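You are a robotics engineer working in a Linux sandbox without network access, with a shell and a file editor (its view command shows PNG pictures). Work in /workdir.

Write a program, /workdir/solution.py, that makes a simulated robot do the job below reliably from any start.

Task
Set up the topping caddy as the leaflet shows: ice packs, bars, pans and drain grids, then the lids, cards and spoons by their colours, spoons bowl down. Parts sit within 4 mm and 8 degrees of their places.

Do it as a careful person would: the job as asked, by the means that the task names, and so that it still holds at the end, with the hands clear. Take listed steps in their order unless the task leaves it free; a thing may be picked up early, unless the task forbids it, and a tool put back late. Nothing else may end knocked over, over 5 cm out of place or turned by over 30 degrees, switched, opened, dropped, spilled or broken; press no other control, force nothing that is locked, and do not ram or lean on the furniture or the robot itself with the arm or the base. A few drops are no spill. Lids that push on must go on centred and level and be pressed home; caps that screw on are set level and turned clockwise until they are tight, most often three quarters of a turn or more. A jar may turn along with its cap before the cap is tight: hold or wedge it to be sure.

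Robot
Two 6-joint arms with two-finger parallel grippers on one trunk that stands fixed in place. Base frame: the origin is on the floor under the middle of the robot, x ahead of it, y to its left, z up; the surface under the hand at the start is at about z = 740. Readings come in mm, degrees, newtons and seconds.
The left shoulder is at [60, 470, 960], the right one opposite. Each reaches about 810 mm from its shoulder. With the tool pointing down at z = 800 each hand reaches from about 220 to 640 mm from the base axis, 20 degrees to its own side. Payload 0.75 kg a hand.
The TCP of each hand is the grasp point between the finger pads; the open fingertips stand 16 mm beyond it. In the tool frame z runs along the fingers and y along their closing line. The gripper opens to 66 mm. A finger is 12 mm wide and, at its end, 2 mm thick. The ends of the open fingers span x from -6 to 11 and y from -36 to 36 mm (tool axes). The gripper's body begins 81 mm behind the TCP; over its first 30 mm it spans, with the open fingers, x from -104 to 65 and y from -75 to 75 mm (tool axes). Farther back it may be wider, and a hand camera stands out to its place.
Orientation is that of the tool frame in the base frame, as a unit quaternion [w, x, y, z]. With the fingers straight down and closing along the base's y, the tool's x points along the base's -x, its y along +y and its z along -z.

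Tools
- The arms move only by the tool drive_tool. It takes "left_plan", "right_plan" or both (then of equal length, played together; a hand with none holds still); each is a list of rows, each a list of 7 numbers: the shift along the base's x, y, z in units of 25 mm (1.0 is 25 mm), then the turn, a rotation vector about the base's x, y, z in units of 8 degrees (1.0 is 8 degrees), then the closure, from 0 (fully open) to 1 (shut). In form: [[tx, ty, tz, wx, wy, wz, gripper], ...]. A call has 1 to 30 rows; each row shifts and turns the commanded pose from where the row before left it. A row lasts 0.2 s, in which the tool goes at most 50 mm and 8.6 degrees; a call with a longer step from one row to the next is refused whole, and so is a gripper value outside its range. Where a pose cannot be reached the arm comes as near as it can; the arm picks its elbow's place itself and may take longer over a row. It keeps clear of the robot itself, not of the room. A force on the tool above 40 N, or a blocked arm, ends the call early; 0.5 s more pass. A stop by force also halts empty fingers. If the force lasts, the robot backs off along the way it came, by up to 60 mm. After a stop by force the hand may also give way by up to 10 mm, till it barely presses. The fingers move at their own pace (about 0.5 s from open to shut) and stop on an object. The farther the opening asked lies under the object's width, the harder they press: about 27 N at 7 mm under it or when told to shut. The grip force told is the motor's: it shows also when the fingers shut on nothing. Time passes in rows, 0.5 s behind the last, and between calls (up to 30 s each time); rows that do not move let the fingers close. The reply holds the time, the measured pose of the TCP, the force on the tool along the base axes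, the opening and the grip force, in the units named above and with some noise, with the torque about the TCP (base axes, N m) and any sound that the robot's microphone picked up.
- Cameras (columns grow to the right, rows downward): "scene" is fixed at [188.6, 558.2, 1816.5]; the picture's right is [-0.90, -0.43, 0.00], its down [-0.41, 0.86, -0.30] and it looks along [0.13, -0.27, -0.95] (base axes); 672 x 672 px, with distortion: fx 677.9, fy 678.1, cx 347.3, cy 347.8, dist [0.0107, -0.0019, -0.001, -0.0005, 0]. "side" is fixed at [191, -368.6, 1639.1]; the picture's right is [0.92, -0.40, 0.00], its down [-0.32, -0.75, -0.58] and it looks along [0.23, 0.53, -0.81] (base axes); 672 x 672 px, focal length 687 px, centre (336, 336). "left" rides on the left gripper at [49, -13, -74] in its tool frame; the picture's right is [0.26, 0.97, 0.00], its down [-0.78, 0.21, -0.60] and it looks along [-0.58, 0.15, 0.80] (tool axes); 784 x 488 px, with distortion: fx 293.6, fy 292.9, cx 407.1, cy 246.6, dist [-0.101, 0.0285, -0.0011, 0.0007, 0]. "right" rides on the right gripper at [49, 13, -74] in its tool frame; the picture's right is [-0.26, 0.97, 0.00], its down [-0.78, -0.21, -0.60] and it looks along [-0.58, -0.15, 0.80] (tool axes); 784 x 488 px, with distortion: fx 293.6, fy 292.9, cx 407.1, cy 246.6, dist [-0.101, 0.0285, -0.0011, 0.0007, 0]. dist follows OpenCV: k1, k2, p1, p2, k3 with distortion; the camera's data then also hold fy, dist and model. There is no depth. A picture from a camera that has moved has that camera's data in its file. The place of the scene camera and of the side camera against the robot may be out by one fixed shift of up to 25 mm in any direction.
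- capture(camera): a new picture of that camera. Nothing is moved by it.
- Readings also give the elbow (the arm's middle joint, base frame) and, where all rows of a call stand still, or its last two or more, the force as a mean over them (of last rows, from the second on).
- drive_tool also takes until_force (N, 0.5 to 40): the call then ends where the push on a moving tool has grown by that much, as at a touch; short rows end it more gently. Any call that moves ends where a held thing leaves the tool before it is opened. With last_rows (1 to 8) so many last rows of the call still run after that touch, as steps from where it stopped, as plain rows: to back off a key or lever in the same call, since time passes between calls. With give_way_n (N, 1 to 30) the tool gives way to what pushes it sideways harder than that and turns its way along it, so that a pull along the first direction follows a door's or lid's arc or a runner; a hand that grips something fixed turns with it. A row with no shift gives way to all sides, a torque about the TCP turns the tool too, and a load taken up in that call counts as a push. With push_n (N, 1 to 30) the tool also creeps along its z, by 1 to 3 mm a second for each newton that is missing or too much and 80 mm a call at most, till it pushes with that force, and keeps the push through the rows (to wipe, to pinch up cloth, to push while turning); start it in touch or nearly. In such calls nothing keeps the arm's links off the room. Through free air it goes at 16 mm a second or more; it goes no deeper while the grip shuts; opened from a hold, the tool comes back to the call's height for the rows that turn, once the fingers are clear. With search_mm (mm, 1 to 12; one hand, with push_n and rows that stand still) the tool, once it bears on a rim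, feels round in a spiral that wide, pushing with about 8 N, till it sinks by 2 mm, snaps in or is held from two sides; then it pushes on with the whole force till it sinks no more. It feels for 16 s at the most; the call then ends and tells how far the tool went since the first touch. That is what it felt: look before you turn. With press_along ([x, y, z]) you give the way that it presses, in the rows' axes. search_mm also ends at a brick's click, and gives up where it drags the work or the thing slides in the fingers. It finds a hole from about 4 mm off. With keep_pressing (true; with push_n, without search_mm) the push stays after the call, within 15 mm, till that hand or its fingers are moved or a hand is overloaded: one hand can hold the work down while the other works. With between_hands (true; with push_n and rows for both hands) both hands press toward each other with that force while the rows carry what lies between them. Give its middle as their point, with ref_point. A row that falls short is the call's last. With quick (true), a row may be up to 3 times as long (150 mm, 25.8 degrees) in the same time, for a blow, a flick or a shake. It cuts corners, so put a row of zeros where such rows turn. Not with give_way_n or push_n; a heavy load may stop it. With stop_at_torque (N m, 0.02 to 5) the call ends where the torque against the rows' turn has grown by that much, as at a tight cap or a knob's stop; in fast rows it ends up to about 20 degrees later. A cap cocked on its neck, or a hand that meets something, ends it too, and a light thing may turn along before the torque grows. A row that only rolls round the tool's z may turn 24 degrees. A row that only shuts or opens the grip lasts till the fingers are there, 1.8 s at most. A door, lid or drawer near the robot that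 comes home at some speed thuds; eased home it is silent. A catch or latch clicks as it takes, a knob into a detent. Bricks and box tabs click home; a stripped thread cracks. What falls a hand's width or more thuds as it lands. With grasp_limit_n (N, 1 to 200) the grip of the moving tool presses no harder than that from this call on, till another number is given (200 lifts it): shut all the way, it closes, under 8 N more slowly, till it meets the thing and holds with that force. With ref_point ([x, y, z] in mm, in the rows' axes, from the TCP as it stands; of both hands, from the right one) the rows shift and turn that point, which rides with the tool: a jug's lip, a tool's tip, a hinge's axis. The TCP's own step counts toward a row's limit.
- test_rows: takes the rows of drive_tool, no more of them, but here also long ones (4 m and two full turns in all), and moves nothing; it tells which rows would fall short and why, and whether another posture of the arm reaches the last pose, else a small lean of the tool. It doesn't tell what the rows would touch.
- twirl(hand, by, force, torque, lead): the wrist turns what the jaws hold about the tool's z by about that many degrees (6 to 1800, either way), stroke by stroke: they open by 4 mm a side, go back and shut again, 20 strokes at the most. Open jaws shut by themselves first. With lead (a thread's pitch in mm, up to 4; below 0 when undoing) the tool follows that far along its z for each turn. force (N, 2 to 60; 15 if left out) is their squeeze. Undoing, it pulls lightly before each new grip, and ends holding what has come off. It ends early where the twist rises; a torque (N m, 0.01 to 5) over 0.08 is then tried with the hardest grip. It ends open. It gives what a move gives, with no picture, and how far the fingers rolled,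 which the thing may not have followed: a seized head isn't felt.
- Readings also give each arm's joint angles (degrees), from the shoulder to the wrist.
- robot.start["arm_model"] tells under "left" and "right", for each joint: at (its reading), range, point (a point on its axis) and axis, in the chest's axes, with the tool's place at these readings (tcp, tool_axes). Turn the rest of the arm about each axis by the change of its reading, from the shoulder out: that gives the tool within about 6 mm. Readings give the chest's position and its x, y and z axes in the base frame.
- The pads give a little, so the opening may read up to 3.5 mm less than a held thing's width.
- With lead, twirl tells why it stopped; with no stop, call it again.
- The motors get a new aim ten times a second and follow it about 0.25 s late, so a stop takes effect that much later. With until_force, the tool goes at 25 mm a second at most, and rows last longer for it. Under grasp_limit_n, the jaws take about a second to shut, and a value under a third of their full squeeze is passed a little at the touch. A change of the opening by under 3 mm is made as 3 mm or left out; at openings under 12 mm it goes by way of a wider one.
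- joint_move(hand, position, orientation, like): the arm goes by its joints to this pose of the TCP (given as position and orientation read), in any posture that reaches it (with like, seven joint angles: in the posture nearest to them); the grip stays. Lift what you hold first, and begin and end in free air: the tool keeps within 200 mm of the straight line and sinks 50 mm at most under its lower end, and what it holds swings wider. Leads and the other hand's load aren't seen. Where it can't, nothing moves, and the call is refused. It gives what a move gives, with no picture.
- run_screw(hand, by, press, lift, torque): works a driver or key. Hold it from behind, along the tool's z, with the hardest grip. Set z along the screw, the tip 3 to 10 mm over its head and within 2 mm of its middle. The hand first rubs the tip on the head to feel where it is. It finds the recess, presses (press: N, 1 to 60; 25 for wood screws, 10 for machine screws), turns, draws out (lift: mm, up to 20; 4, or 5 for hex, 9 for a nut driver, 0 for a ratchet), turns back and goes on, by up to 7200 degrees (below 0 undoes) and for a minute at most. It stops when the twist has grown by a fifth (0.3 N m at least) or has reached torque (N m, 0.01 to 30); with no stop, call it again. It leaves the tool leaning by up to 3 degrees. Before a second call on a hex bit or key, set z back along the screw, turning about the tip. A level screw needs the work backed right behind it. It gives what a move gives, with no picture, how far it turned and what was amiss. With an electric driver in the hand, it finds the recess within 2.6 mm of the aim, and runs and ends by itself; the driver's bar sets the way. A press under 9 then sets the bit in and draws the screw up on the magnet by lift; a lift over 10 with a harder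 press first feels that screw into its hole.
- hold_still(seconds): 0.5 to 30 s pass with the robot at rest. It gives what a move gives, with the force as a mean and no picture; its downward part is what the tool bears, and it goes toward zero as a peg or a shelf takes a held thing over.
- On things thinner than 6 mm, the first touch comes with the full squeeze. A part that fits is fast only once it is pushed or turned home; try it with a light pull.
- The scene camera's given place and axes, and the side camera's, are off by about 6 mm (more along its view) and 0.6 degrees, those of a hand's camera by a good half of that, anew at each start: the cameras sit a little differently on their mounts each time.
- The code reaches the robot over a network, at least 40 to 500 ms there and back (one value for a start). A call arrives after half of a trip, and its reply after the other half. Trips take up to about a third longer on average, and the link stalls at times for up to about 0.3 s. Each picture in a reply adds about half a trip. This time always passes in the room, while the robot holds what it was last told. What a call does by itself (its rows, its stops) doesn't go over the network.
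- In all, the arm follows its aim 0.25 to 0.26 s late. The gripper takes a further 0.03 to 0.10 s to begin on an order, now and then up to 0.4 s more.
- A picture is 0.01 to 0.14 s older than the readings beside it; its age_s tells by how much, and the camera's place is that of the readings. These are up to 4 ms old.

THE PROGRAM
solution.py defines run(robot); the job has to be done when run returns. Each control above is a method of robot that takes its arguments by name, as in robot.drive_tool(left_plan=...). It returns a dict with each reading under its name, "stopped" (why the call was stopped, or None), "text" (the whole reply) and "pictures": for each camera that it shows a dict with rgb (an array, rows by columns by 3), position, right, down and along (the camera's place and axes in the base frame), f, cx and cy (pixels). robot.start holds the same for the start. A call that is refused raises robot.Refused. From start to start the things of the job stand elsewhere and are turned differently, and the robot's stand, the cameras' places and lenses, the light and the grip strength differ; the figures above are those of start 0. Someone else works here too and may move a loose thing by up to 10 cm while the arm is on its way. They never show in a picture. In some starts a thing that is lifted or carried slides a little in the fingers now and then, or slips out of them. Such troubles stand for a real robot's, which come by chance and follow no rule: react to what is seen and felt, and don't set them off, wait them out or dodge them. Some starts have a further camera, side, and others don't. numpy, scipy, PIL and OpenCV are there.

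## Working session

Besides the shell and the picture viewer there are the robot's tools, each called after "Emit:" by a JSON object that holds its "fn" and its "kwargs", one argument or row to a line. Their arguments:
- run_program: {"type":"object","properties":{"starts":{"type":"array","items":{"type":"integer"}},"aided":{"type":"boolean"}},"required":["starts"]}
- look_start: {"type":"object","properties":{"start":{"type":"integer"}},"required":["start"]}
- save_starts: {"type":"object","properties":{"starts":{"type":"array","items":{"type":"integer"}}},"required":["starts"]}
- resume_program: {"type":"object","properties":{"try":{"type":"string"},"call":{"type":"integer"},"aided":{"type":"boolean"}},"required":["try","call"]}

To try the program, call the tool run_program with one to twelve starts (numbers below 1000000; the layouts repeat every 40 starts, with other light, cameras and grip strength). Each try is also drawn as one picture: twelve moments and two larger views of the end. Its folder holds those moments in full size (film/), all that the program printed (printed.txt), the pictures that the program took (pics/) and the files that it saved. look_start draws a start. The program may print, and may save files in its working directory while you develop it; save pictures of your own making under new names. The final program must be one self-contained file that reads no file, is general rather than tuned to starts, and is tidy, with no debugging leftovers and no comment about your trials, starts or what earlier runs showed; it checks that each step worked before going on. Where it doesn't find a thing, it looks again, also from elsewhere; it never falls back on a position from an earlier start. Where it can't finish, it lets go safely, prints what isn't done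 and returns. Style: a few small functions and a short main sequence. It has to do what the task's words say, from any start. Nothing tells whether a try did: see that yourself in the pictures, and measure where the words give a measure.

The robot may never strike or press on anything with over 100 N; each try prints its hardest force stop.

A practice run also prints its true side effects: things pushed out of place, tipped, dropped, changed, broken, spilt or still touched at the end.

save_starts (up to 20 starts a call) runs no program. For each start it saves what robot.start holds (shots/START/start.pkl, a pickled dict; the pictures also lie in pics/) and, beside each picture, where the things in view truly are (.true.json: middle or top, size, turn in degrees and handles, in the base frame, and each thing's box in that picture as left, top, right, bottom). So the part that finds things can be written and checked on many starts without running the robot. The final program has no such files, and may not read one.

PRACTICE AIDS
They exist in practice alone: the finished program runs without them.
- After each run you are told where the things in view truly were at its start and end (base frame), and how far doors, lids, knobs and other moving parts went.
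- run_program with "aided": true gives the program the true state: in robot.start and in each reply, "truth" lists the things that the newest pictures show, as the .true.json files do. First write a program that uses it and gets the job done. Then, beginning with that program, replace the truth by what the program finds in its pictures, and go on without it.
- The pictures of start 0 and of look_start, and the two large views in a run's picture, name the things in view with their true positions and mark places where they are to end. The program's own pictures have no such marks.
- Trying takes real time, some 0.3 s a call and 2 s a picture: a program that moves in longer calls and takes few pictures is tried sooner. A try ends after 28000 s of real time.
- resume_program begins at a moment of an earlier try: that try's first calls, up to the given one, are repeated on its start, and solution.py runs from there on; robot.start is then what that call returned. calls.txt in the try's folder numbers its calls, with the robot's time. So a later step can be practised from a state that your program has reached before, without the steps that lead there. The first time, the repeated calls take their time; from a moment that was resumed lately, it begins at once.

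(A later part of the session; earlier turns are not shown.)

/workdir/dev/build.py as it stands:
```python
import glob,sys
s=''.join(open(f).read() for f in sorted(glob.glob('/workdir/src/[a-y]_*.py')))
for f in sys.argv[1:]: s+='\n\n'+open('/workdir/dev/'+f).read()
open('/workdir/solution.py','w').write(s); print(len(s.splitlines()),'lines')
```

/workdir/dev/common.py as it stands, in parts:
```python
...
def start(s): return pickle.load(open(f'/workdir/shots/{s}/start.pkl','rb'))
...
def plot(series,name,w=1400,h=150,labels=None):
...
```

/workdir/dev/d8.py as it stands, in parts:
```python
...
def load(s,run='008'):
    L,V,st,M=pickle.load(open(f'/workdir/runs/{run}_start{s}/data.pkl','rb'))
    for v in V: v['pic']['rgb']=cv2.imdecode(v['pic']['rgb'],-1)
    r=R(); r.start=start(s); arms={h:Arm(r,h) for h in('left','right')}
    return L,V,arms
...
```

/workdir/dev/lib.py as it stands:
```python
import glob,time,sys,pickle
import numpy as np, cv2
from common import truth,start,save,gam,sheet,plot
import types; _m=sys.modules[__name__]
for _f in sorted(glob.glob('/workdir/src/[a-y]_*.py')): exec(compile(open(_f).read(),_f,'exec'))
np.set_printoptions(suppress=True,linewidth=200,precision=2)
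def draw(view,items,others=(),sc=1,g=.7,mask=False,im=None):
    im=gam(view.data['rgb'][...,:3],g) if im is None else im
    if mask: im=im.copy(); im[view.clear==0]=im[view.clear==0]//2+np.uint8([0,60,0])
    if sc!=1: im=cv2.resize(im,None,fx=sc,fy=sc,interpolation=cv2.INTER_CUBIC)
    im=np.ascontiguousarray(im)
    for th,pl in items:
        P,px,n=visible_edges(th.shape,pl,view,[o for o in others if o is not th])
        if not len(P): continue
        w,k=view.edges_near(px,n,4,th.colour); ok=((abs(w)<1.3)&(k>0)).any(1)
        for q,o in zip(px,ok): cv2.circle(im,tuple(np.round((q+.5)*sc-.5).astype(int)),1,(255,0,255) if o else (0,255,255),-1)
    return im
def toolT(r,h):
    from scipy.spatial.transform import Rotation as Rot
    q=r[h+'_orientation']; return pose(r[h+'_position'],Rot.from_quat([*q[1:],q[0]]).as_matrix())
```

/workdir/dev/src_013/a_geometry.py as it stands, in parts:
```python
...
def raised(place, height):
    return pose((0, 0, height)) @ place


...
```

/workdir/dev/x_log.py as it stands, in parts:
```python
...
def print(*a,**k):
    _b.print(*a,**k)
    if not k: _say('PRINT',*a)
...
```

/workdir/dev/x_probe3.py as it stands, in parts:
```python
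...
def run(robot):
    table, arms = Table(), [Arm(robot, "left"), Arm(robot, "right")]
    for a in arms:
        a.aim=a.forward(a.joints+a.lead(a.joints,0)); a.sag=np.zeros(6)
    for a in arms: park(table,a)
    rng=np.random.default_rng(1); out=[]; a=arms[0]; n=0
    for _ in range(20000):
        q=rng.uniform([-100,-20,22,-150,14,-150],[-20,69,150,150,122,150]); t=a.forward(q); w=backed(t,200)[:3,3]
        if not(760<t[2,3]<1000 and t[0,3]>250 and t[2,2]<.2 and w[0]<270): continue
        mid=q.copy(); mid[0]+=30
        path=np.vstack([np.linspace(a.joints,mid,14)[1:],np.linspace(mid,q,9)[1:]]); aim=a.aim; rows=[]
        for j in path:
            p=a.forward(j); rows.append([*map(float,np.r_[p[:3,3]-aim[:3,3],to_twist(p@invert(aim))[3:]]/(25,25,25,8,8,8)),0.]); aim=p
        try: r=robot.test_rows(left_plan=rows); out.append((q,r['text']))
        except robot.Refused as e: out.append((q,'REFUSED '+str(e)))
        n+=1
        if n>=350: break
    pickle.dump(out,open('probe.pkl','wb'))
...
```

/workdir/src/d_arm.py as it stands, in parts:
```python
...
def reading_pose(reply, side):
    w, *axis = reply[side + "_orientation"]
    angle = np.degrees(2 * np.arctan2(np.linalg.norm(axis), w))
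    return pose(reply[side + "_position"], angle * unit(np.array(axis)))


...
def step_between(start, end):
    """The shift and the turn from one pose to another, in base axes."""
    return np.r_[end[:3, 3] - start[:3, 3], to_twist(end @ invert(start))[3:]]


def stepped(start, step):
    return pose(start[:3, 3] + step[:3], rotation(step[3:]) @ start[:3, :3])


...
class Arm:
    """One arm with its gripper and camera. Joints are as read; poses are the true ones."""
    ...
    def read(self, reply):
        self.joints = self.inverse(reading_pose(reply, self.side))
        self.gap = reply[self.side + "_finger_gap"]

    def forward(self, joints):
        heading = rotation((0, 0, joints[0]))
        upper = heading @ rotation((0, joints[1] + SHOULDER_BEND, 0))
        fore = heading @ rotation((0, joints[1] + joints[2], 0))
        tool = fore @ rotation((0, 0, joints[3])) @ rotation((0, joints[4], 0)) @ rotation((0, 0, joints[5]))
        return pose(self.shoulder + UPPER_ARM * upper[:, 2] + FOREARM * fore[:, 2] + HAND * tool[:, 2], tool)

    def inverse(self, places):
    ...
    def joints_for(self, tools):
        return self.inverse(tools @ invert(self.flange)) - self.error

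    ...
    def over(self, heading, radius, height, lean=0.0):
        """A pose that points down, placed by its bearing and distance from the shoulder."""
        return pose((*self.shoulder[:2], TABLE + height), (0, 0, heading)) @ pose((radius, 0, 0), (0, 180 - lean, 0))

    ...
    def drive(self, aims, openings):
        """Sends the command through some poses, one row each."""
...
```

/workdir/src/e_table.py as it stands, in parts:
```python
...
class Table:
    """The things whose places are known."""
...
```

```bash
cd /workdir && sed -n 56,60p runs/014_start0/calls.txt | cut -c1-300; cd dev; cat > mv.py <<'E'
from lib import *
d=glob.glob(f'/workdir/runs/{sys.argv[1]}')[0]; M=pickle.load(open(d+'/moves.pkl','rb'))
for m in M:
    if any(int(a.split('-')[0])<=m['call']<=int(a.split('-')[-1]) for a in sys.argv[2:]):
        print(m['call'],len(m['c']),'dq',m['q']-m['q0'],'c-q',m['c'][-1]-m['q'])
        if '-' not in ''.join(sys.argv[2:]): print(m['c']-m['q0'])
E
python mv.py 014_start0 56-60 509-514 592-600; python mv.py 014_start0 57 59
```

```text
56 150.0 s drive_tool
57 154.2 s drive_tool
58 158.3 s drive_tool
59 160.7 s drive_tool
60 163.1 s drive_tool
56 19 dq [-0.32  5.51 -3.47  1.78 -1.97 -0.03] c-q [ 0.11 -0.91 -0.69  0.02  0.46 -0.44]
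57 18 dq [-0.04 -0.75 -0.27 -0.16  1.08 -0.73] c-q [ 0.15 -0.15 -0.42  0.18 -0.62  0.29]
58 18 dq [ 0.08  0.03  0.88  0.01 -0.78  0.28] c-q [ 0.07 -0.18 -1.3   0.17  0.15  0.02]
59 9 dq [ 0.08  2.17 -0.38 -0.01 -1.39 -0.07] c-q [ 0.17  0.48 -2.78  0.2   0.55  0.18]
60 9 dq [-0.22 -4.85  2.71  0.01  2.84 -0.13] c-q [-0.22 -1.94 -1.65  0.15  0.27  0.17]
509 19 dq [-0.78  2.04  2.81  0.83 -6.46 -0.64] c-q [-0.13 -0.39  0.22 -0.14 -0.25  0.13]
510 18 dq [-0.06  0.02  0.72  0.03 -0.27  0.05] c-q [-0.07 -0.41 -0.5  -0.17  0.02  0.07]
511 18 dq [ 0.09 -0.31 -0.24 -0.06 -0.29 -0.04] c-q [-0.16 -0.1  -0.26 -0.11  0.3   0.11]
512 18 dq [-0.01  0.29 -0.47  0.12  0.68 -0.2 ] c-q [-0.15 -0.39  0.21 -0.23 -0.38  0.31]
513 18 dq [-0.15 -0.19  0.72  0.02 -0.52  0.05] c-q [ 0.   -0.2  -0.51 -0.25  0.15  0.26]
514 8 dq [ 0.18  0.68 -0.37 -0.5  -1.39  0.59] c-q [ 0.06  1.1   0.25  0.24 -0.83 -0.32]
592 16 dq [-0.13  1.6   1.25  0.64 -3.46 -0.81] c-q [ 0.07  0.07 -0.57  0.24  0.23 -0.02]
593 16 dq [-0.07  0.56 -0.47  0.51  0.22 -0.16] c-q [ 0.14 -0.49 -0.1  -0.27  0.01  0.14]
594 16 dq [ 0.15 -0.17 -0.52 -0.81  0.58  0.73] c-q [-0.01 -0.31  0.43  0.53 -0.57 -0.59]
595 16 dq [-0.17 -0.12  0.78  0.37 -0.69 -0.48] c-q [ 0.16 -0.19 -0.35  0.16  0.12 -0.11]
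596 16 dq [ 0.   -0.26  0.18  0.06 -0.28 -0.04] c-q [ 0.16  0.06 -0.54  0.11  0.41 -0.07]
597 8 dq [ 0.16  1.23  0.08  0.05 -0.45  0.15] c-q [ 0.   -0.08 -0.02  0.15 -0.81 -0.34]
599 9 dq [-0.13  1.73  0.29  0.46 -1.9  -0.76] c-q [-0.13 -0.37  0.29 -0.26 -0.92  0.31]
600 8 dq [-0.07  1.4   0.83  0.11 -2.68 -0.05] c-q [-0.06 -0.24 -0.01 -0.48 -0.28  0.42]
57 18 dq [-0.04 -0.75 -0.27 -0.16  1.08 -0.73] c-q [ 0.15 -0.15 -0.42  0.18 -0.62  0.29]
[[ 0.12 -0.4  -0.91  0.12 -0.12  0.12]
 [ 0.12 -0.4  -0.91  0.12 -0.12  0.12]
 [ 0.07 -2.49 -0.06  0.03  0.28 -0.28]
 [-0.28 -2.9   0.2  -0.42  0.65 -0.65]
 [-0.39 -3.31  0.45 -0.63  1.03 -1.02]
 [-0.43 -3.49  0.55 -0.72  1.2  -1.18]
 [-0.43 -3.49  0.55 -0.72  1.2  -1.18]
 [-0.43 -3.49  0.55 -0.72  1.2  -1.18]
 [-0.4  -3.42  0.5  -0.67  1.15 -1.13]
 [-0.34 -1.38 -0.34 -0.57  0.81 -0.79]
 [-0.04 -1.25 -0.44 -0.23  0.71 -0.69]
 [ 0.02 -1.11 -0.54 -0.13  0.61 -0.59]
 [ 0.06 -1.01 -0.61 -0.05  0.53 -0.51]
 [ 0.09 -0.94 -0.66 -0.    0.48 -0.46]
 [ 0.11 -0.91 -0.69  0.02  0.46 -0.44]
 [ 0.11 -0.91 -0.69  0.02  0.46 -0.44]
 [ 0.11 -0.91 -0.69  0.02  0.46 -0.44]
 [ 0.11 -0.91 -0.69  0.02  0.46 -0.44]]
59 9 dq [ 0.08  2.17 -0.38 -0.01 -1.39 -0.07] c-q [ 0.17  0.48 -2.78  0.2   0.55  0.18]
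[[ 0.13 -0.18 -1.06  0.13 -0.18  0.12]
 [ 0.15  0.33 -1.41  0.14 -0.33  0.11]
 [ 0.19  1.09 -1.95  0.15 -0.53  0.11]
 [ 0.22  1.86 -2.53  0.17 -0.7   0.11]
 [ 0.24  2.42 -2.97  0.18 -0.8   0.1 ]
 [ 0.25  2.65 -3.15  0.18 -0.85  0.1 ]
 [ 0.25  2.65 -3.15  0.18 -0.85  0.1 ]
 [ 0.25  2.65 -3.15  0.18 -0.85  0.1 ]
 [ 0.25  2.65 -3.15  0.18 -0.85  0.1 ]]
```

```bash
cd /workdir/dev && ls ../runs/011_start0 ../runs/012_start0; python - <<'E'
from lib import *
import collections
o=pickle.load(open('../runs/012_start0/probe.pkl','rb')); G=collections.defaultdict(list)
class R: pass
r=R(); r.start=start(0); a=Arm(r,'left')
for h,n,s,c,q1,q2 in o: G[h,n,s].append(np.r_[c-q1,step_between(a.forward(c),a.forward(q1)),q2-q1])
for k,v in G.items():
    v=np.array(v); print(k,'mean',v.mean(0)[:6],'sd',v.std(0)[:6],'cart',v.std(0)[6:12],'drift',abs(v[:,12:]).max(0))
L=pickle.load(open('../runs/011_start0/L.pkl','rb'))
for j in (2,4):
    print(j); 
    for t,c,q,raw,tm,p in L:
        if t==j: print('%.2f'%c[j],c-q,end=' | ' if 0 else '\n')
E
```

```text
../runs/011_start0:
L.pkl
calls.txt
film
film.png
pics
printed.txt
solution.py

../runs/012_start0:
calls.txt
film
film.png
pics
printed.txt
probe.pkl
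solution.py
(-30, 'eased', 1.5) mean [ 0.03 -0.35 -0.08  0.3  -0.26 -0.21] sd [0.09 0.09 0.14 0.12 0.13 0.31] cart [0.57 0.58 0.55 0.09 0.07 0.17] drift [0.01 0.   0.05 0.   0.05 0.01]
(-30, 'even', 1.5) mean [ 0.03 -0.21 -0.25  0.29 -0.18 -0.16] sd [0.14 0.11 0.23 0.15 0.25 0.17] cart [0.82 1.15 0.46 0.09 0.15 0.09] drift [0.02 0.05 0.06 0.04 0.12 0.04]
(-30, 'single', 1.5) mean [ 0.07 -0.07 -0.25  0.3  -0.41 -0.07] sd [0.09 0.19 0.21 0.1  0.22 0.14] cart [0.77 0.98 1.05 0.07 0.17 0.12] drift [0.06 0.05 0.06 0.15 0.11 0.14]
(-30, 'eased', 0.5) mean [ 0.05 -0.18 -0.3   0.21 -0.06 -0.15] sd [0.04 0.07 0.1  0.07 0.13 0.09] cart [0.27 0.36 0.44 0.06 0.07 0.06] drift [0.04 0.05 0.06 0.11 0.15 0.12]
(-30, 'single', 0.5) mean [ 0.04 -0.28 -0.2   0.16 -0.23 -0.01] sd [0.09 0.16 0.13 0.13 0.13 0.13] cart [0.58 0.41 1.04 0.06 0.12 0.14] drift [0.03 0.07 0.09 0.1  0.16 0.04]
(0, 'eased', 1.5) mean [-0.05 -0.26  0.01  0.25 -0.2  -0.14] sd [0.1  0.08 0.07 0.16 0.15 0.2 ] cart [0.34 0.39 0.4  0.1  0.07 0.11] drift [0.1  0.06 0.06 0.02 0.12 0.13]
(0, 'even', 1.5) mean [-0.11 -0.11 -0.01  0.51 -0.32 -0.37] sd [0.15 0.12 0.12 0.19 0.15 0.21] cart [0.41 0.76 0.47 0.12 0.13 0.09] drift [0.02 0.05 0.06 0.01 0.12 0.02]
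(0, 'single', 1.5) mean [-0.19 -0.24  0.22  0.56 -0.48 -0.5 ] sd [0.14 0.18 0.31 0.13 0.26 0.21] cart [1.1  0.69 0.72 0.07 0.12 0.11] drift [0.02 0.07 0.06 0.01 0.12 0.13]
(0, 'eased', 0.5) mean [-0.1  -0.37  0.1   0.34 -0.24 -0.36] sd [0.08 0.09 0.07 0.18 0.13 0.25] cart [0.23 0.38 0.58 0.11 0.08 0.16] drift [0.02 0.07 0.06 0.02 0.1  0.13]
(0, 'single', 0.5) mean [-0.11 -0.33  0.1   0.3  -0.43 -0.29] sd [0.2  0.12 0.16 0.12 0.17 0.27] cart [0.58 1.08 0.49 0.08 0.09 0.11] drift [0.08 0.07 0.08 0.19 0.12 0.21]
2
95.16 [ 0.08 -0.29 -0.4  -0.13  0.02 -0.  ]
95.36 [ 0.02 -0.32 -0.19  0.19 -0.02 -0.08]
95.56 [ 0.08 -0.32 -0.09  0.07 -0.06  0.05]
95.76 [ 0.09 -0.32 -0.04  0.1  -0.02  0.04]
95.96 [ 0.05 -0.31 -0.34  0.12  0.   -0.02]
96.16 [ 0.03 -0.38 -0.5   0.17  0.31 -0.03]
96.36 [ 0.04 -0.35 -0.39  0.05 -0.13 -0.07]
96.56 [ 0.09 -0.39 -0.32 -0.03 -0.21  0.02]
96.36 [ 0.07 -0.43 -0.5   0.01 -0.3  -0.02]
96.16 [ 0.03 -0.43 -0.71  0.16 -0.26 -0.14]
95.96 [ 0.06 -0.4  -0.76  0.08 -0.23 -0.07]
95.76 [ 0.03 -0.43 -0.84 -0.04 -0.35 -0.15]
95.56 [ 0.01 -0.47 -0.58  0.   -0.4  -0.22]
95.36 [ 0.02 -0.52 -0.46 -0.05 -0.55 -0.07]
95.16 [ 0.02 -0.54 -0.56  0.04 -0.02 -0.12]
94.96 [ 0.05 -0.57 -0.65 -0.04 -0.35 -0.05]
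94.76 [ 0.04 -0.59 -0.54 -0.03 -0.64 -0.06]
94.56 [-0.   -0.53 -0.8   0.08 -0.02 -0.19]
94.36 [ 0.   -0.56 -0.96  0.08 -0.04 -0.18]
94.16 [ 0.   -0.52 -0.71  0.1  -0.16 -0.2 ]
93.96 [ 0.05 -0.57 -0.67 -0.25 -0.29  0.14]
93.76 [ 0.07 -0.6  -0.86  0.08 -0.33 -0.12]
93.56 [ 0.02 -0.65 -0.73  0.16 -0.36 -0.21]
93.36 [ 0.05 -0.58 -0.74  0.15 -0.14 -0.2 ]
93.56 [ 0.05 -0.6  -0.46  0.15 -0.19 -0.2 ]
93.76 [ 0.03 -0.64 -0.24  0.1  -0.06 -0.08]
93.96 [ 0.03 -0.69  0.02  0.01 -0.22 -0.15]
94.16 [ 0.02 -0.64 -0.22  0.09 -0.05 -0.2 ]
94.36 [ 0.02 -0.6  -0.26 -0.05  0.12 -0.13]
94.56 [ 0.02 -0.65 -0.06  0.11  0.07 -0.07]
94.76 [ 0.03 -0.66 -0.07  0.22  0.07 -0.34]
94.96 [-0.   -0.6  -0.37  0.16  0.27 -0.35]
4
51.31 [ 0.04 -0.8  -0.4  -0.    0.03  0.15]
51.46 [ 0.04 -0.8  -0.41 -0.    0.2   0.15]
51.61 [ 0.07 -0.8  -0.41 -0.22  0.05  0.33]
51.76 [ 0.05 -0.83 -0.34 -0.18  0.05  0.28]
51.91 [ 0.05 -0.82 -0.38 -0.18  0.23  0.28]
52.06 [ 0.03 -0.74 -0.48 -0.23  0.15  0.29]
52.21 [ 0.03 -0.73 -0.5  -0.24  0.31  0.3 ]
52.36 [ 0.04 -0.84 -0.32  0.04 -0.37  0.04]
52.21 [ 0.05 -0.78 -0.42  0.   -0.38  0.08]
52.06 [ 0.04 -0.8  -0.37  0.   -0.56  0.06]
51.91 [ 0.04 -0.74 -0.46 -0.01 -0.22  0.07]
51.76 [ 0.04 -0.74 -0.46 -0.01 -0.37  0.07]
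51.61 [ 0.03 -0.75 -0.43 -0.   -0.53  0.06]
51.46 [ 0.05 -0.82 -0.32  0.02 -0.36  0.07]
51.31 [ 0.05 -0.83 -0.33  0.02 -0.49  0.07]
51.16 [ 0.04 -0.82 -0.35  0.02 -0.64  0.05]
51.01 [-0.02 -0.84 -0.33  0.03 -0.3  -0.04]
50.86 [ 0.01 -0.83 -0.36 -0.01 -0.31  0.01]
50.71 [ 0.01 -0.83 -0.36 -0.01 -0.46  0.01]
50.56 [ 0.04 -0.79 -0.41 -0.03 -0.14  0.06]
50.41 [ 0.05 -0.81 -0.37 -0.04 -0.31  0.06]
50.26 [ 0.04 -0.84 -0.31 -0.03 -0.48  0.03]
50.11 [ 0.05 -0.86 -0.28 -0.03 -0.64  0.03]
49.96 [ 0.04 -0.92 -0.25 -0.04 -0.29  0.03]
50.11 [ 0.04 -0.92 -0.25 -0.04 -0.14  0.03]
50.26 [ 0.06 -0.84 -0.31 -0.11 -0.26  0.09]
50.41 [ 0.08 -0.83 -0.32 -0.12 -0.11  0.11]
50.56 [ 0.09 -0.84 -0.33 -0.16  0.17  0.15]
50.71 [ 0.09 -0.86 -0.35 -0.23  0.12  0.18]
50.86 [ 0.1  -0.86 -0.48 -0.23  0.4   0.19]
51.01 [ 0.07 -0.83 -0.47  0.01 -0.17  0.06]
51.16 [ 0.08 -0.88 -0.37  0.04 -0.18  0.05]
```

```bash
cd /workdir && cat > dev/x_probe4.py <<'E'
import pickle
def run(robot):
    table, arms = Table(), [Arm(robot, "left"), Arm(robot, "right")]
    a=arms[0]; L=[]; rng=np.random.default_rng(1)
    class P:
        def drive_tool(s,**k): s.r=robot.drive_tool(**k); return s.r
    p=a.robot=P(); a.learn=lambda s:None
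    def go(tag,cs,hold=3):
        aims=[a.forward(c) for c in cs]; a.drive(aims+aims[-1:]*hold,[66]*(len(aims)+hold)); L.append((tag,np.array(cs[-1]),{k:v for k,v in p.r.items() if k.startswith('left') or k=='text'}))
    base=a.joints_for(a.over(-30,470,150,10)); go('go',np.linspace(a.joints,base,14))
    c=base.copy()
    for j,step in enumerate((.04,.08,.08,.1,.1,.1)):
        c[j]+=2.5 if j in(1,2) else 1; go('pre',[c])
        for k in range(22): c[j]+=step; go(('sweep',j),[c])
    s=np.array([1,1,1,1,-1,1.]); fr=np.array([.12,.85,.37,.1,.1,.1])
    for name,shares,size in(('eased',[.1,.3,.5,.7,.85,.95,1],.5),('slow',np.linspace(0,1,15)[1:],.5),('single',[1],.5),('two',[.5,1],2)):
        for k in range(14):
            c=base+rng.uniform(-.4,.4,6); back=s*(size+2*fr); go('back',[c-back],2); go(name,[c-back*(1-x) for x in shares])
    base=a.joints_for(a.over(-45,620,110,10)); go('go',np.linspace(c,base,10)); t=a.forward(base)
    for k in range(30): go('down',[a.inverse(raised(t,-1.5*k))])
    pickle.dump(L,open('probe.pkl','wb'))
LIMIT=500
E
python dev/build.py x_probe4.py x_guard.py
```

```text
1708 lines
```

Emit:
{"fn": "run_program", "kwargs": {
  "starts": [0]
}}

```text
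start 0: the program ran to its end; ended at 440 s after 282 calls; force stops 0; side effects: none; picture: runs/015_start0/film.png
truly, at the start (base frame, mm): topping caddy middle [416.0, 248.0, 775.0], turned -22.0 degrees; ice pack middle [512.0, 42.0, 754.0], turned -93.0 degrees; pan bar middle [362.0, -138.0, 756.0], turned -90.0 degrees; ice pack middle [512.0, -36.0, 754.0], turned -87.0 degrees; pan bar middle [362.0, -174.0, 756.0], turned -90.0 degrees; topping pan middle [352.0, 660.0, 769.0], turned -90.0 degrees; drain grid middle [357.0, 44.0, 758.0], turned -90.0 degrees; yellow pan lid middle [493.0, 566.0, 758.0], turned -90.0 degrees; cheese card middle [584.0, 479.0, 764.0], turned -90.0 degrees; yellow topping spoon middle [530.0, -134.0, 753.0], turned 90.0 degrees; topping pan middle [352.0, 566.0, 769.0], turned -90.0 degrees; drain grid middle [357.0, -22.0, 758.0], turned -90.0 degrees; green pan lid middle [494.0, 472.0, 758.0], turned -90.0 degrees; chives card middle [583.0, 655.0, 764.0], turned -90.0 degrees; green topping spoon middle [530.0, -172.0, 753.0], turned 90.0 degrees; topping pan middle [353.0, 472.0, 769.0], turned -90.0 degrees
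truly, at the end (base frame, mm): topping caddy middle [416.0, 248.0, 775.0], turned -22.0 degrees; ice pack middle [512.0, 42.0, 754.0], turned -93.0 degrees; pan bar middle [362.0, -138.0, 756.0], turned -90.0 degrees; ice pack middle [512.0, -36.0, 754.0], turned -87.0 degrees; pan bar middle [362.0, -174.0, 756.0], turned -90.0 degrees; topping pan middle [352.0, 660.0, 769.0], turned -90.0 degrees; drain grid middle [357.0, 44.0, 758.0], turned -90.0 degrees; yellow pan lid middle [493.0, 566.0, 758.0], turned -90.0 degrees; cheese card middle [584.0, 479.0, 764.0], turned -90.0 degrees; yellow topping spoon middle [530.0, -134.0, 753.0], turned 90.0 degrees; topping pan middle [352.0, 566.0, 769.0], turned -90.0 degrees; drain grid middle [357.0, -22.0, 758.0], turned -90.0 degrees; green pan lid middle [494.0, 472.0, 758.0], turned -90.0 degrees; chives card middle [583.0, 655.0, 764.0], turned -90.0 degrees; green topping spoon middle [530.0, -172.0, 753.0], turned 90.0 degrees; topping pan middle [353.0, 472.0, 769.0], turned -90.0 degrees
calls 282 real 116 s, in robot 116 s, cpu 1 s alarm True
```

```bash
cd /workdir/dev && cat > p4.py <<'E'
from lib import *
class R: pass
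r=R(); r.start=start(0); a=Arm(r,'left')
L=pickle.load(open('../runs/015_start0/probe.pkl','rb'))
def tau(q,d):
    J=np.stack([step_between(a.forward(q),a.forward(q+.01*e))/.01 for e in np.eye(6)],1); J[:3]*=57.3/1000
    return J.T@np.r_[d['left_contact_force'],d['left_ft_torque']]
rows=[]
for tag,c,d in L:
    q=a.inverse(reading_pose(d,'left')); raw=np.delete(d['left_joint angles'],2); rows.append((tag,c,q,tau(q,d),raw))
E
python - <<'E'
exec(open('p4.py').read())
print(L[30][2]['text'][:600])
for j in(0,2,4):
    print(j)
    for tag,c,q,t,raw in [r for r in rows if r[0]==('sweep',j)][4:20]: print(c-q,t,raw)
E
```

```text
time_s: 45.7
left_position: [468.3, 252.0, 858.1]
left_orientation: [0.049, 0.244, 0.968, -0.013]
left_contact_force: [-0.9, 0.5, 0.7]
left_mean force: [-1.74, 0.78, 0.54]
left_ft_torque: [-0.02, 0.0, 0.0]
left_finger_gap: 66.0
left_finger_force: 0.1
left_joint angles: [28.1, 25.3, 0.0, 94.3, 0.1, 54.6, -0.4]
left_elbow: [220.9, 384.0, 1206.0]
right_position: [287.7, -12.2, 1041.6]
right_orientation: [-0.005, -0.003, 1.0, -0.007]
right_contact_force: [-0.9, 0.0, 0.8]
right_mean force: [0.07, 0.29, 0.09]
right_ft_torque: [-0.01, 0.02, 0.02]
right_finger_gap: 66.0
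right_finger_force: 0.0
right_j
0
[ 0.16 -0.7  -0.15 -0.03 -0.27 -0.18] [-0.07 -0.41  0.07 -0.06  0.21 -0.02] [29.  22.2 94.5  0.  54.5 -0.2]
[ 0.19 -0.7  -0.17 -0.03 -0.25 -0.19] [-0.12  0.14  0.71 -0.07  0.37  0.  ] [28.9 22.3 94.4  0.  54.5 -0.2]
[ 0.19 -0.8  -0.07  0.   -0.37 -0.14] [-0.1  -0.4  -0.38 -0.02 -0.1   0.  ] [28.9 22.3 94.5  0.  54.5 -0.2]
[ 0.09 -0.8  -0.12  0.03 -0.32 -0.3 ] [ 0.11 -0.32  0.24  0.04  0.27  0.01] [28.8 22.3 94.4  0.  54.5 -0.3]
[ 0.12 -0.81 -0.09  0.03 -0.33 -0.31] [ 0.04 -0.57 -0.1   0.05  0.12  0.03] [28.8 22.3 94.4  0.  54.5 -0.3]
[ 0.13 -0.8  -0.14 -0.01 -0.18 -0.2 ] [ 0.04 -0.46 -0.39  0.05  0.    0.03] [28.7 22.3 94.4  0.  54.4 -0.2]
[ 0.16 -0.81 -0.17 -0.01 -0.14 -0.22] [ 0.06 -0.6  -0.45  0.07 -0.03  0.03] [28.7 22.3 94.5  0.  54.4 -0.2]
[ 0.1  -0.81 -0.19 -0.   -0.13 -0.17] [ 0.16 -0.25 -0.2   0.15  0.03  0.02] [28.6 22.3 94.5  0.  54.4 -0.2]
[ 0.09 -0.81 -0.21 -0.   -0.11 -0.12] [ 0.15 -0.59 -0.48  0.11 -0.04  0.04] [28.6 22.3 94.5  0.  54.3 -0.2]
[ 0.1  -0.84 -0.18  0.   -0.1  -0.14] [-0.16 -0.01 -0.05  0.    0.04  0.03] [28.5 22.3 94.5  0.  54.3 -0.2]
[ 0.02 -0.88 -0.15  0.02 -0.08 -0.17] [ 0.19 -0.38 -0.65  0.11 -0.26 -0.01] [28.4 22.3 94.5  0.1 54.3 -0.2]
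[ 0.02 -0.88 -0.17  0.02 -0.08 -0.21] [-0.27 -0.15  0.04 -0.08  0.12  0.01] [28.4 22.3 94.5  0.1 54.3 -0.3]
[ 0.04 -0.88 -0.19  0.03 -0.06 -0.22] [0.25 0.08 0.35 0.14 0.25 0.03] [28.4 22.3 94.5  0.1 54.3 -0.3]
[ 0.09 -0.88 -0.2   0.01 -0.04 -0.1 ] [-0.08  0.04  0.1   0.02  0.07  0.02] [28.3 22.4 94.5  0.1 54.3 -0.3]
[-0.01 -0.83 -0.29  0.05 -0.01 -0.38] [-0.14 -0.27  0.33  0.    0.26  0.03] [28.2 22.4 94.5  0.1 54.3 -0.5]
[ 0.02 -0.84 -0.27  0.05 -0.01 -0.38] [-0.19  0.27  0.57 -0.01  0.23  0.03] [28.2 22.4 94.5  0.1 54.3 -0.5]
2
[-0.05 -0.82  0.38 -0.06 -0.29 -0.28] [-0.35 -0.85 -0.7  -0.13 -0.09  0.  ] [28.  26.6 96.8  0.  54.6 -0.4]
[-0.1  -0.85  0.23 -0.03 -0.13 -0.34] [-0.28 -0.71 -0.83 -0.07 -0.22  0.  ] [28.  26.6 97.1  0.  54.4 -0.4]
[-0.11 -0.84  0.17 -0.02 -0.01 -0.36] [ 0.07 -0.4  -0.6  -0.03 -0.16 -0.03] [28.  26.6 97.2  0.  54.2 -0.4]
[-0.18 -0.87  0.21  0.18 -0.14 -0.66] [ 0.06 -0.35 -0.07  0.07  0.04  0.01] [27.9 26.6 97.2  0.2 54.4 -0.6]
[-0.18 -0.85  0.22  0.18 -0.08 -0.54] [-0.25 -0.51 -0.35 -0.05 -0.    0.02] [27.9 26.6 97.2  0.2 54.4 -0.6]
[-0.15 -0.93  0.39  0.08 -0.23 -0.45] [-0.13 -0.25 -0.28 -0.   -0.04  0.02] [27.9 26.6 97.3  0.2 54.4 -0.6]
[-0.22 -0.89  0.39 -0.2  -0.24  0.11] [ 0.22  0.23  0.07  0.01 -0.16 -0.02] [27.9 26.7 97.3 -0.2 54.5  0.2]
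[-0.15 -0.98  0.55 -0.31 -0.38  0.23] [ 0.4  -0.65 -0.56  0.13 -0.13 -0.  ] [28.  26.7 97.3 -0.2 54.5  0.2]
[-0.14 -0.97  0.57 -0.31 -0.33  0.25] [-0.35 -0.34 -0.22 -0.15 -0.04  0.01] [28.  26.7 97.3 -0.2 54.5  0.2]
[-0.08 -1.03  0.52 -0.24 -0.36  0.28] [-0.11 -0.12 -0.31 -0.07 -0.11 -0.02] [28.  26.7 97.5 -0.2 54.5  0.2]
[-0.1  -0.99  0.46  0.04 -0.21 -0.38] [-0.24 -0.09 -0.14 -0.03 -0.14  0.02] [28.  26.7 97.5  0.  54.5 -0.4]
[-0.14 -1.01  0.56  0.07 -0.31 -0.44] [ 0.36 -0.52 -0.21  0.14 -0.01 -0.01] [28.  26.7 97.6  0.  54.5 -0.4]
[-0.14 -1.    0.57  0.07 -0.26 -0.3 ] [-0.25 -0.98 -0.83 -0.05 -0.21  0.  ] [28.  26.7 97.6  0.  54.5 -0.4]
[-0.09 -1.05  0.68 -0.03 -0.37 -0.19] [-0.04 -0.4  -0.64  0.03 -0.28  0.02] [28.  26.8 97.6  0.  54.5 -0.4]
[-0.16 -0.98  0.24  0.04 -0.15 -0.3 ] [-0.16 -0.37 -0.22 -0.14 -0.02 -0.04] [28.  26.8 98.   0.  54.5 -0.3]
[-0.12 -1.02  0.24 -0.03 -0.27 -0.33] [-0.38 -0.29 -0.34 -0.16 -0.04 -0.04] [28.  26.8 98.2  0.  54.5 -0.3]
4
[ 0.01 -1.16 -0.12  0.01  0.41 -0.05] [ 0.   -0.65 -0.6  -0.03 -0.25 -0.03] [28.1 26.9 98.6 -3.2 55.4 -0.1]
[-0.01 -1.13 -0.17  0.04  0.42 -0.09] [-0.12 -0.17 -0.42 -0.07 -0.28 -0.01] [28.1 26.9 98.7 -3.2 55.5 -0.1]
[ 0.01 -1.15 -0.16 -0.02  0.28 -0.03] [-0.02  0.33  0.45 -0.08  0.09 -0.02] [28.1 26.9 98.7 -3.2 55.7 -0.1]
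[ 0.   -1.21 -0.06  0.02  0.23 -0.07] [ 0.12 -0.25  0.09  0.01  0.07  0.01] [28.1 27.  98.7 -3.2 55.8 -0.1]
[ 0.02 -1.22 -0.05 -0.05  0.08 -0.03] [ 0.04  0.31  0.75 -0.06  0.28 -0.04] [28.1 27.  98.6 -3.2 56.  -0.1]
[ 0.02 -1.22 -0.05 -0.05  0.18 -0.03] [-0.27  0.13  0.1  -0.16 -0.03 -0.02] [28.1 27.  98.6 -3.2 56.  -0.1]
[ 0.01 -1.23 -0.01  0.02  0.02 -0.11] [ 0.03 -0.03  0.58 -0.05  0.32 -0.02] [28.1 27.  98.6 -3.2 56.3 -0.1]
[ 0.01 -1.23 -0.01  0.02  0.12 -0.11] [ 0.15 -0.09 -0.08  0.03 -0.09 -0.02] [28.1 27.  98.6 -3.2 56.3 -0.1]
[ 0.01 -1.22 -0.03  0.02  0.23 -0.11] [-0.15  0.49  0.26 -0.14 -0.07 -0.06] [28.1 27.  98.6 -3.3 56.3 -0.1]
[ 0.06 -1.15 -0.14 -0.08  0.23 -0.01] [-0.11  0.1   0.27 -0.07  0.06  0.01] [28.2 27.  98.6 -3.3 56.6 -0.1]
[ 0.04 -1.21 -0.04 -0.04  0.17 -0.05] [ 0.3  -0.14 -0.07  0.09 -0.04 -0.03] [28.2 27.  98.6 -3.3 56.6 -0.1]
[ 0.08 -1.21 -0.03 -0.13  0.13  0.04] [ 0.33  0.28 -0.05  0.09 -0.23 -0.03] [28.2 27.  98.6 -3.3 56.7 -0.1]
[ 0.09 -1.21 -0.06 -0.13  0.26  0.05] [ 0.13  0.01 -0.26  0.01 -0.29 -0.04] [28.2 27.  98.6 -3.3 56.7 -0.1]
[ 0.09 -1.2  -0.1  -0.14  0.39  0.05] [-0.36 -0.33 -0.32 -0.16 -0.14 -0.  ] [28.2 27.  98.6 -3.3 56.7 -0.1]
[ 0.09 -1.25 -0.05 -0.16  0.13  0.06] [ 0.26  0.12 -0.2   0.07 -0.27 -0.02] [28.2 27.  98.7 -3.3 57.  -0.1]
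[ 0.09 -1.23 -0.08 -0.16  0.24  0.06] [-0.13  0.02 -0.03 -0.11 -0.11 -0.02] [28.2 27.  98.7 -3.3 57.  -0.1]
```

```bash
cd /workdir/dev && python - <<'E'
exec(open('p4.py').read())
def cart(c,q): return step_between(a.forward(c),a.forward(q))
S=[];
for j in range(6):
    e=np.array([np.r_[cart(c,q),c-q] for tag,c,q,t,raw in rows if tag==('sweep',j)]); S.append(e)
e=np.array([np.r_[cart(c,q),c-q] for tag,c,q,t,raw in rows if tag=='down']); S.append(e)
E=np.vstack([np.vstack([e-e.mean(0),np.full((2,12),np.nan)]) for e in S])
plot([E[:,:3].T,E[:,3:6].T,E[:,6:9].T,E[:,9:12].T],'a',h=200)
for n in('eased','slow','single','two'):
    v=np.array([np.r_[cart(c,q),c-q] for tag,c,q,t,raw in rows if tag==n]); print(n,v.mean(0),v.std(0))
for tag,c,q,t,raw in rows:
    if tag=='down': print(c-q,cart(c,q))
E
```

```text
eased [-0.33 -0.34 -4.96  0.26  0.77 -0.18 -0.02 -0.82  0.37  0.23 -0.34 -0.31] [0.54 0.54 0.53 0.06 0.08 0.1  0.08 0.11 0.15 0.05 0.12 0.17]
slow [ 0.14 -1.62 -4.68  0.45  0.6  -0.46  0.18 -0.94  0.63 -0.05 -0.43 -0.26] [0.55 1.   0.47 0.1  0.08 0.14 0.12 0.15 0.25 0.11 0.16 0.13]
single [ 0.49 -2.59 -5.24  0.62  0.71 -0.54  0.3  -1.23  0.99 -0.17 -0.69 -0.17] [0.71 0.91 1.12 0.06 0.09 0.12 0.11 0.12 0.24 0.08 0.25 0.17]
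two [ 0.58 -2.99 -5.4   0.65  0.73 -0.56  0.35 -1.3   1.09 -0.19 -0.75 -0.14] [1.38 0.67 0.76 0.1  0.09 0.09 0.08 0.23 0.34 0.14 0.13 0.15]
[ 0.2  -2.5   3.06 -0.16 -2.06 -0.35] [ -1.51  -0.79 -10.5    1.21   0.91  -0.55]
[ 0.19 -3.03  4.01 -0.11 -2.59 -0.36] [ -1.11  -1.29 -11.     1.26   1.01  -0.55]
[ 0.2  -2.9   4.01 -0.16 -2.6  -0.35] [-0.91 -1.39 -9.7   1.21  0.91 -0.55]
[ 0.19 -2.81  4.03 -0.14 -2.46 -0.36] [-0.31 -1.89 -8.5   1.02  0.74 -0.55]
[ 0.17 -2.93  3.72 -0.11 -2.4  -0.38] [ -1.11  -0.99 -11.5    1.26   1.01  -0.55]
[ 0.16 -2.84  3.79 -0.11 -2.55 -0.39] [ -1.11  -0.89 -10.3    1.26   1.01  -0.55]
[ 0.16 -2.85  3.73 -0.15 -2.38 -0.38] [ -0.71  -0.99 -10.6    1.21   0.91  -0.55]
[ 0.16 -2.8   3.87 -0.15 -2.57 -0.38] [-0.71 -0.99 -9.4   1.21  0.91 -0.55]
[ 0.17 -2.67  3.81 -0.13 -2.39 -0.38] [-0.31 -1.59 -8.2   1.02  0.74 -0.55]
[ 0.18 -2.68  3.75 -0.14 -2.31 -0.36] [-0.41 -1.69 -8.7   1.02  0.74 -0.55]
[ 0.17 -2.47  3.23 -0.14 -2.01 -0.37] [-0.71 -1.29 -9.2   1.02  0.74 -0.55]
[ 0.14 -3.05  4.16 -0.1  -2.72 -0.41] [ -0.61  -0.99 -10.5    1.26   1.01  -0.55]
[ 0.14 -2.94  3.94 -0.15 -2.5  -0.4 ] [ -0.41  -0.99 -10.5    1.21   0.91  -0.55]
[ 0.13 -2.74  3.63 -0.08 -2.24 -0.42] [ -0.41  -1.19 -10.     1.06   0.85  -0.55]
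[ 0.15 -2.72  3.78 -0.13 -2.3  -0.4 ] [-0.11 -1.49 -9.    1.02  0.74 -0.55]
[ 0.15 -2.84  3.99 -0.15 -2.66 -0.39] [-0.51 -0.99 -9.2   1.21  0.91 -0.55]
[ 0.12 -2.83  3.35 -0.1  -2.13 -0.42] [ -1.01  -0.39 -12.5    1.26   1.01  -0.55]
[ 0.14 -2.67  3.24 -0.15 -2.07 -0.4 ] [ -0.91  -0.49 -11.4    1.21   0.91  -0.55]
[ 0.14 -2.76  3.64 -0.2  -2.28 -0.39] [ -0.31  -0.89 -10.2    1.17   0.8   -0.54]
[ 0.12 -2.6   3.52 -0.13 -2.16 -0.42] [-0.11 -1.09 -9.1   1.02  0.74 -0.55]
[ 0.16 -2.61  3.53 -0.2  -2.31 -0.37] [-0.61 -0.89 -9.3   1.17  0.8  -0.54]
[ 0.13 -2.62  3.59 -0.13 -2.21 -0.41] [-0.11 -1.19 -9.    1.02  0.74 -0.55]
[ 0.16 -2.58  3.58 -0.2  -2.39 -0.36] [-0.61 -0.89 -8.7   1.17  0.8  -0.54]
[ 0.16 -2.65  3.51 -0.2  -2.25 -0.36] [-0.61 -0.89 -9.8   1.17  0.8  -0.54]
[ 0.17 -2.6   3.64 -0.25 -2.33 -0.34] [-0.31 -1.19 -8.6   1.13  0.7  -0.54]
[ 0.14 -2.72  3.73 -0.2  -2.41 -0.38] [-0.31 -0.89 -9.4   1.17  0.8  -0.54]
[ 0.15 -2.69  3.76 -0.24 -2.36 -0.36] [-0.01 -1.09 -8.9   1.13  0.7  -0.54]
[ 0.16 -2.64  3.8  -0.25 -2.45 -0.35] [-0.11 -1.19 -8.2   1.13  0.7  -0.54]
[ 0.13 -2.7   3.86 -0.2  -2.56 -0.39] [-0.21 -0.89 -8.5   1.17  0.8  -0.54]
[ 0.16 -2.56  3.77 -0.29 -2.39 -0.34] [ 0.19 -1.29 -7.5   1.08  0.59 -0.54]/workdir/dev/common.py:54: RuntimeWarning: invalid value encountered in cast
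  pts=np.c_[np.linspace(60,w-5,len(s)),Y(s)].astype(np.int32); cv2.polylines(im,[pts],False,c,1,cv2.LINE_AA)
```

View /workdir/v/a.png

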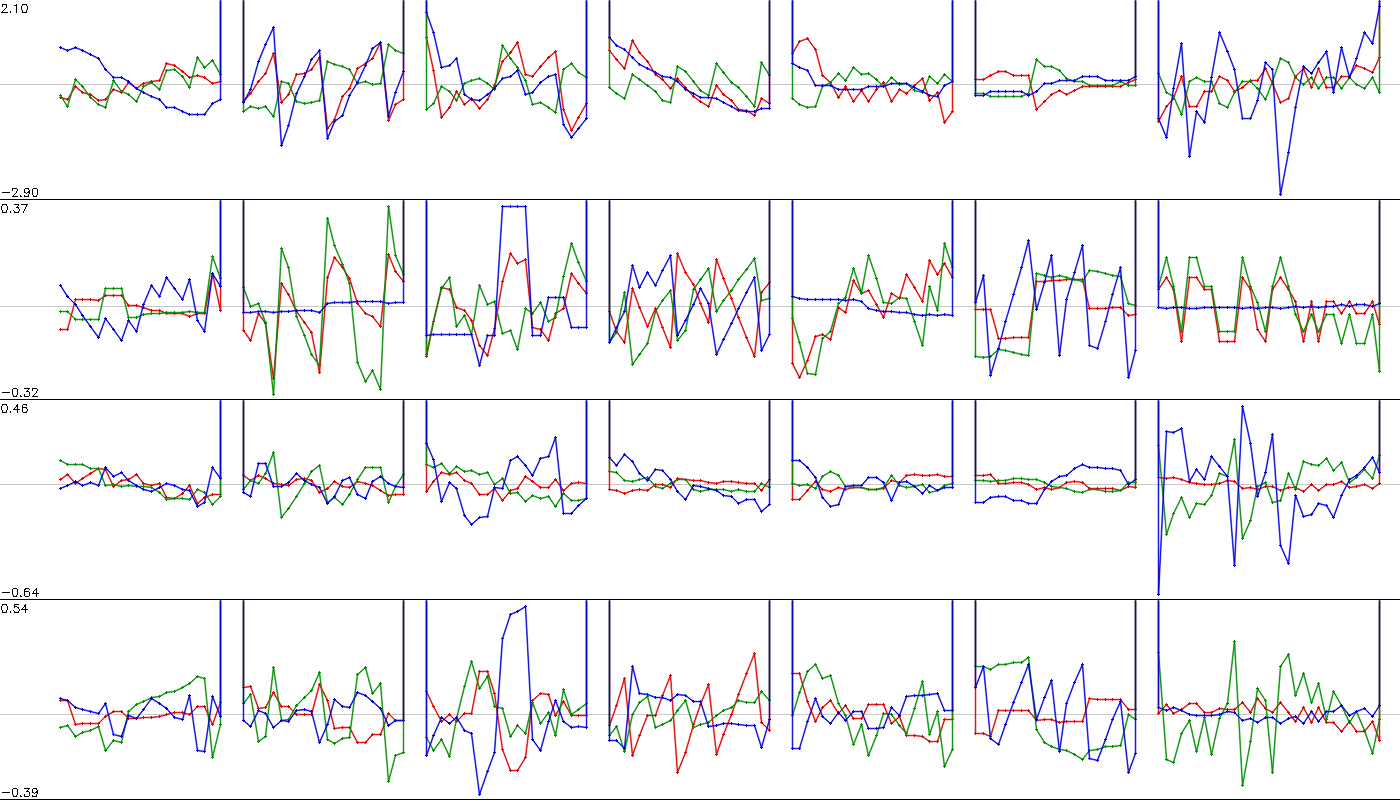

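```bash
cd /workdir/dev && cat > p5.py <<'E'
exec(open('p4.py').read())
import lib
sent=[]
class F:
    start=start(0)
    def drive_tool(s,**k): sent.append(np.array(k['left_plan'])); return dict(L[len(sent)-1][2],stopped=None)
src=open('x_probe4.py').read().replace("pickle.dump(L,open('probe.pkl','wb'))","").replace('import pickle','')
ns=dict(vars(lib)); exec(src,ns); ns['run'](F())
aim0=Arm(F(),'left').aim
def integ(f):
    aim=aim0; out=[]
    for rs in sent:
        for r in rs: aim=stepped(aim,f(r[:6])*(25,25,25,8,8,8))
        out.append(aim)
    return out
E
python - <<'E'
exec(open('p5.py').read())
idx=[i for i,r in enumerate(rows) if r[0] in('eased','slow','single','two')]
def show(name,f):
    A=integ(f); e=np.array([step_between(A[i],a.forward(rows[i][2])) for i in idx]); print(name,'\n',e.reshape(8,7,6).mean(1))
show('exact',lambda r:r); show('r3',lambda r:r.round(3)); show('r2',lambda r:r.round(2))
print(sent[idx[15]][:2],sent[idx[15]-1][:1])
E
```

```text
exact 
 [[-0.47 -0.58 -4.89  0.26  0.78 -0.14]
 [-0.18 -0.1  -5.04  0.26  0.76 -0.21]
 [-0.04 -0.83 -4.71  0.4   0.61 -0.38]
 [ 0.33 -2.41 -4.65  0.5   0.59 -0.53]
 [ 0.29 -2.65 -5.61  0.64  0.7  -0.52]
 [ 0.68 -2.54 -4.88  0.61  0.73 -0.56]
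 [ 0.54 -2.87 -5.    0.65  0.71 -0.55]
 [ 0.62 -3.11 -5.79  0.66  0.75 -0.57]]
r3 
 [[-0.32 -1.14 -4.66  0.25  0.65 -0.27]
 [ 0.06 -0.61 -4.84  0.27  0.65 -0.3 ]
 [ 0.29 -1.26 -4.53  0.48  0.48 -0.45]
 [ 0.68 -2.76 -4.48  0.67  0.41 -0.61]
 [ 0.68 -2.96 -5.4   0.84  0.5  -0.62]
 [ 1.07 -2.88 -4.68  0.82  0.54 -0.65]
 [ 0.91 -3.23 -4.79  0.86  0.53 -0.65]
 [ 0.97 -3.44 -5.57  0.87  0.58 -0.66]]
r2 
 [[ -7.85   1.65  -2.69   1.01  -0.24   1.15]
 [ -9.99   5.05   0.64   0.81   0.06   1.1 ]
 [-11.2    4.94   2.52   0.1   -0.95   0.13]
 [-11.72   2.28   2.58  -1.16  -2.82  -1.62]
 [-12.18   1.61   1.34  -1.68  -3.55  -2.28]
 [-12.14   1.65   1.93  -1.7   -3.51  -2.23]
 [-12.2    1.83   1.65  -1.85  -3.63  -2.12]
 [-12.03   1.55   0.78  -2.07  -3.82  -2.02]]
[[-0.    0.03 -0.07  0.02  0.02 -0.    0.  ]
 [-0.    0.03 -0.07  0.02  0.02 -0.    0.  ]] [[ 0.11 -0.5   1.03 -0.29 -0.28  0.01  0.  ]]
```

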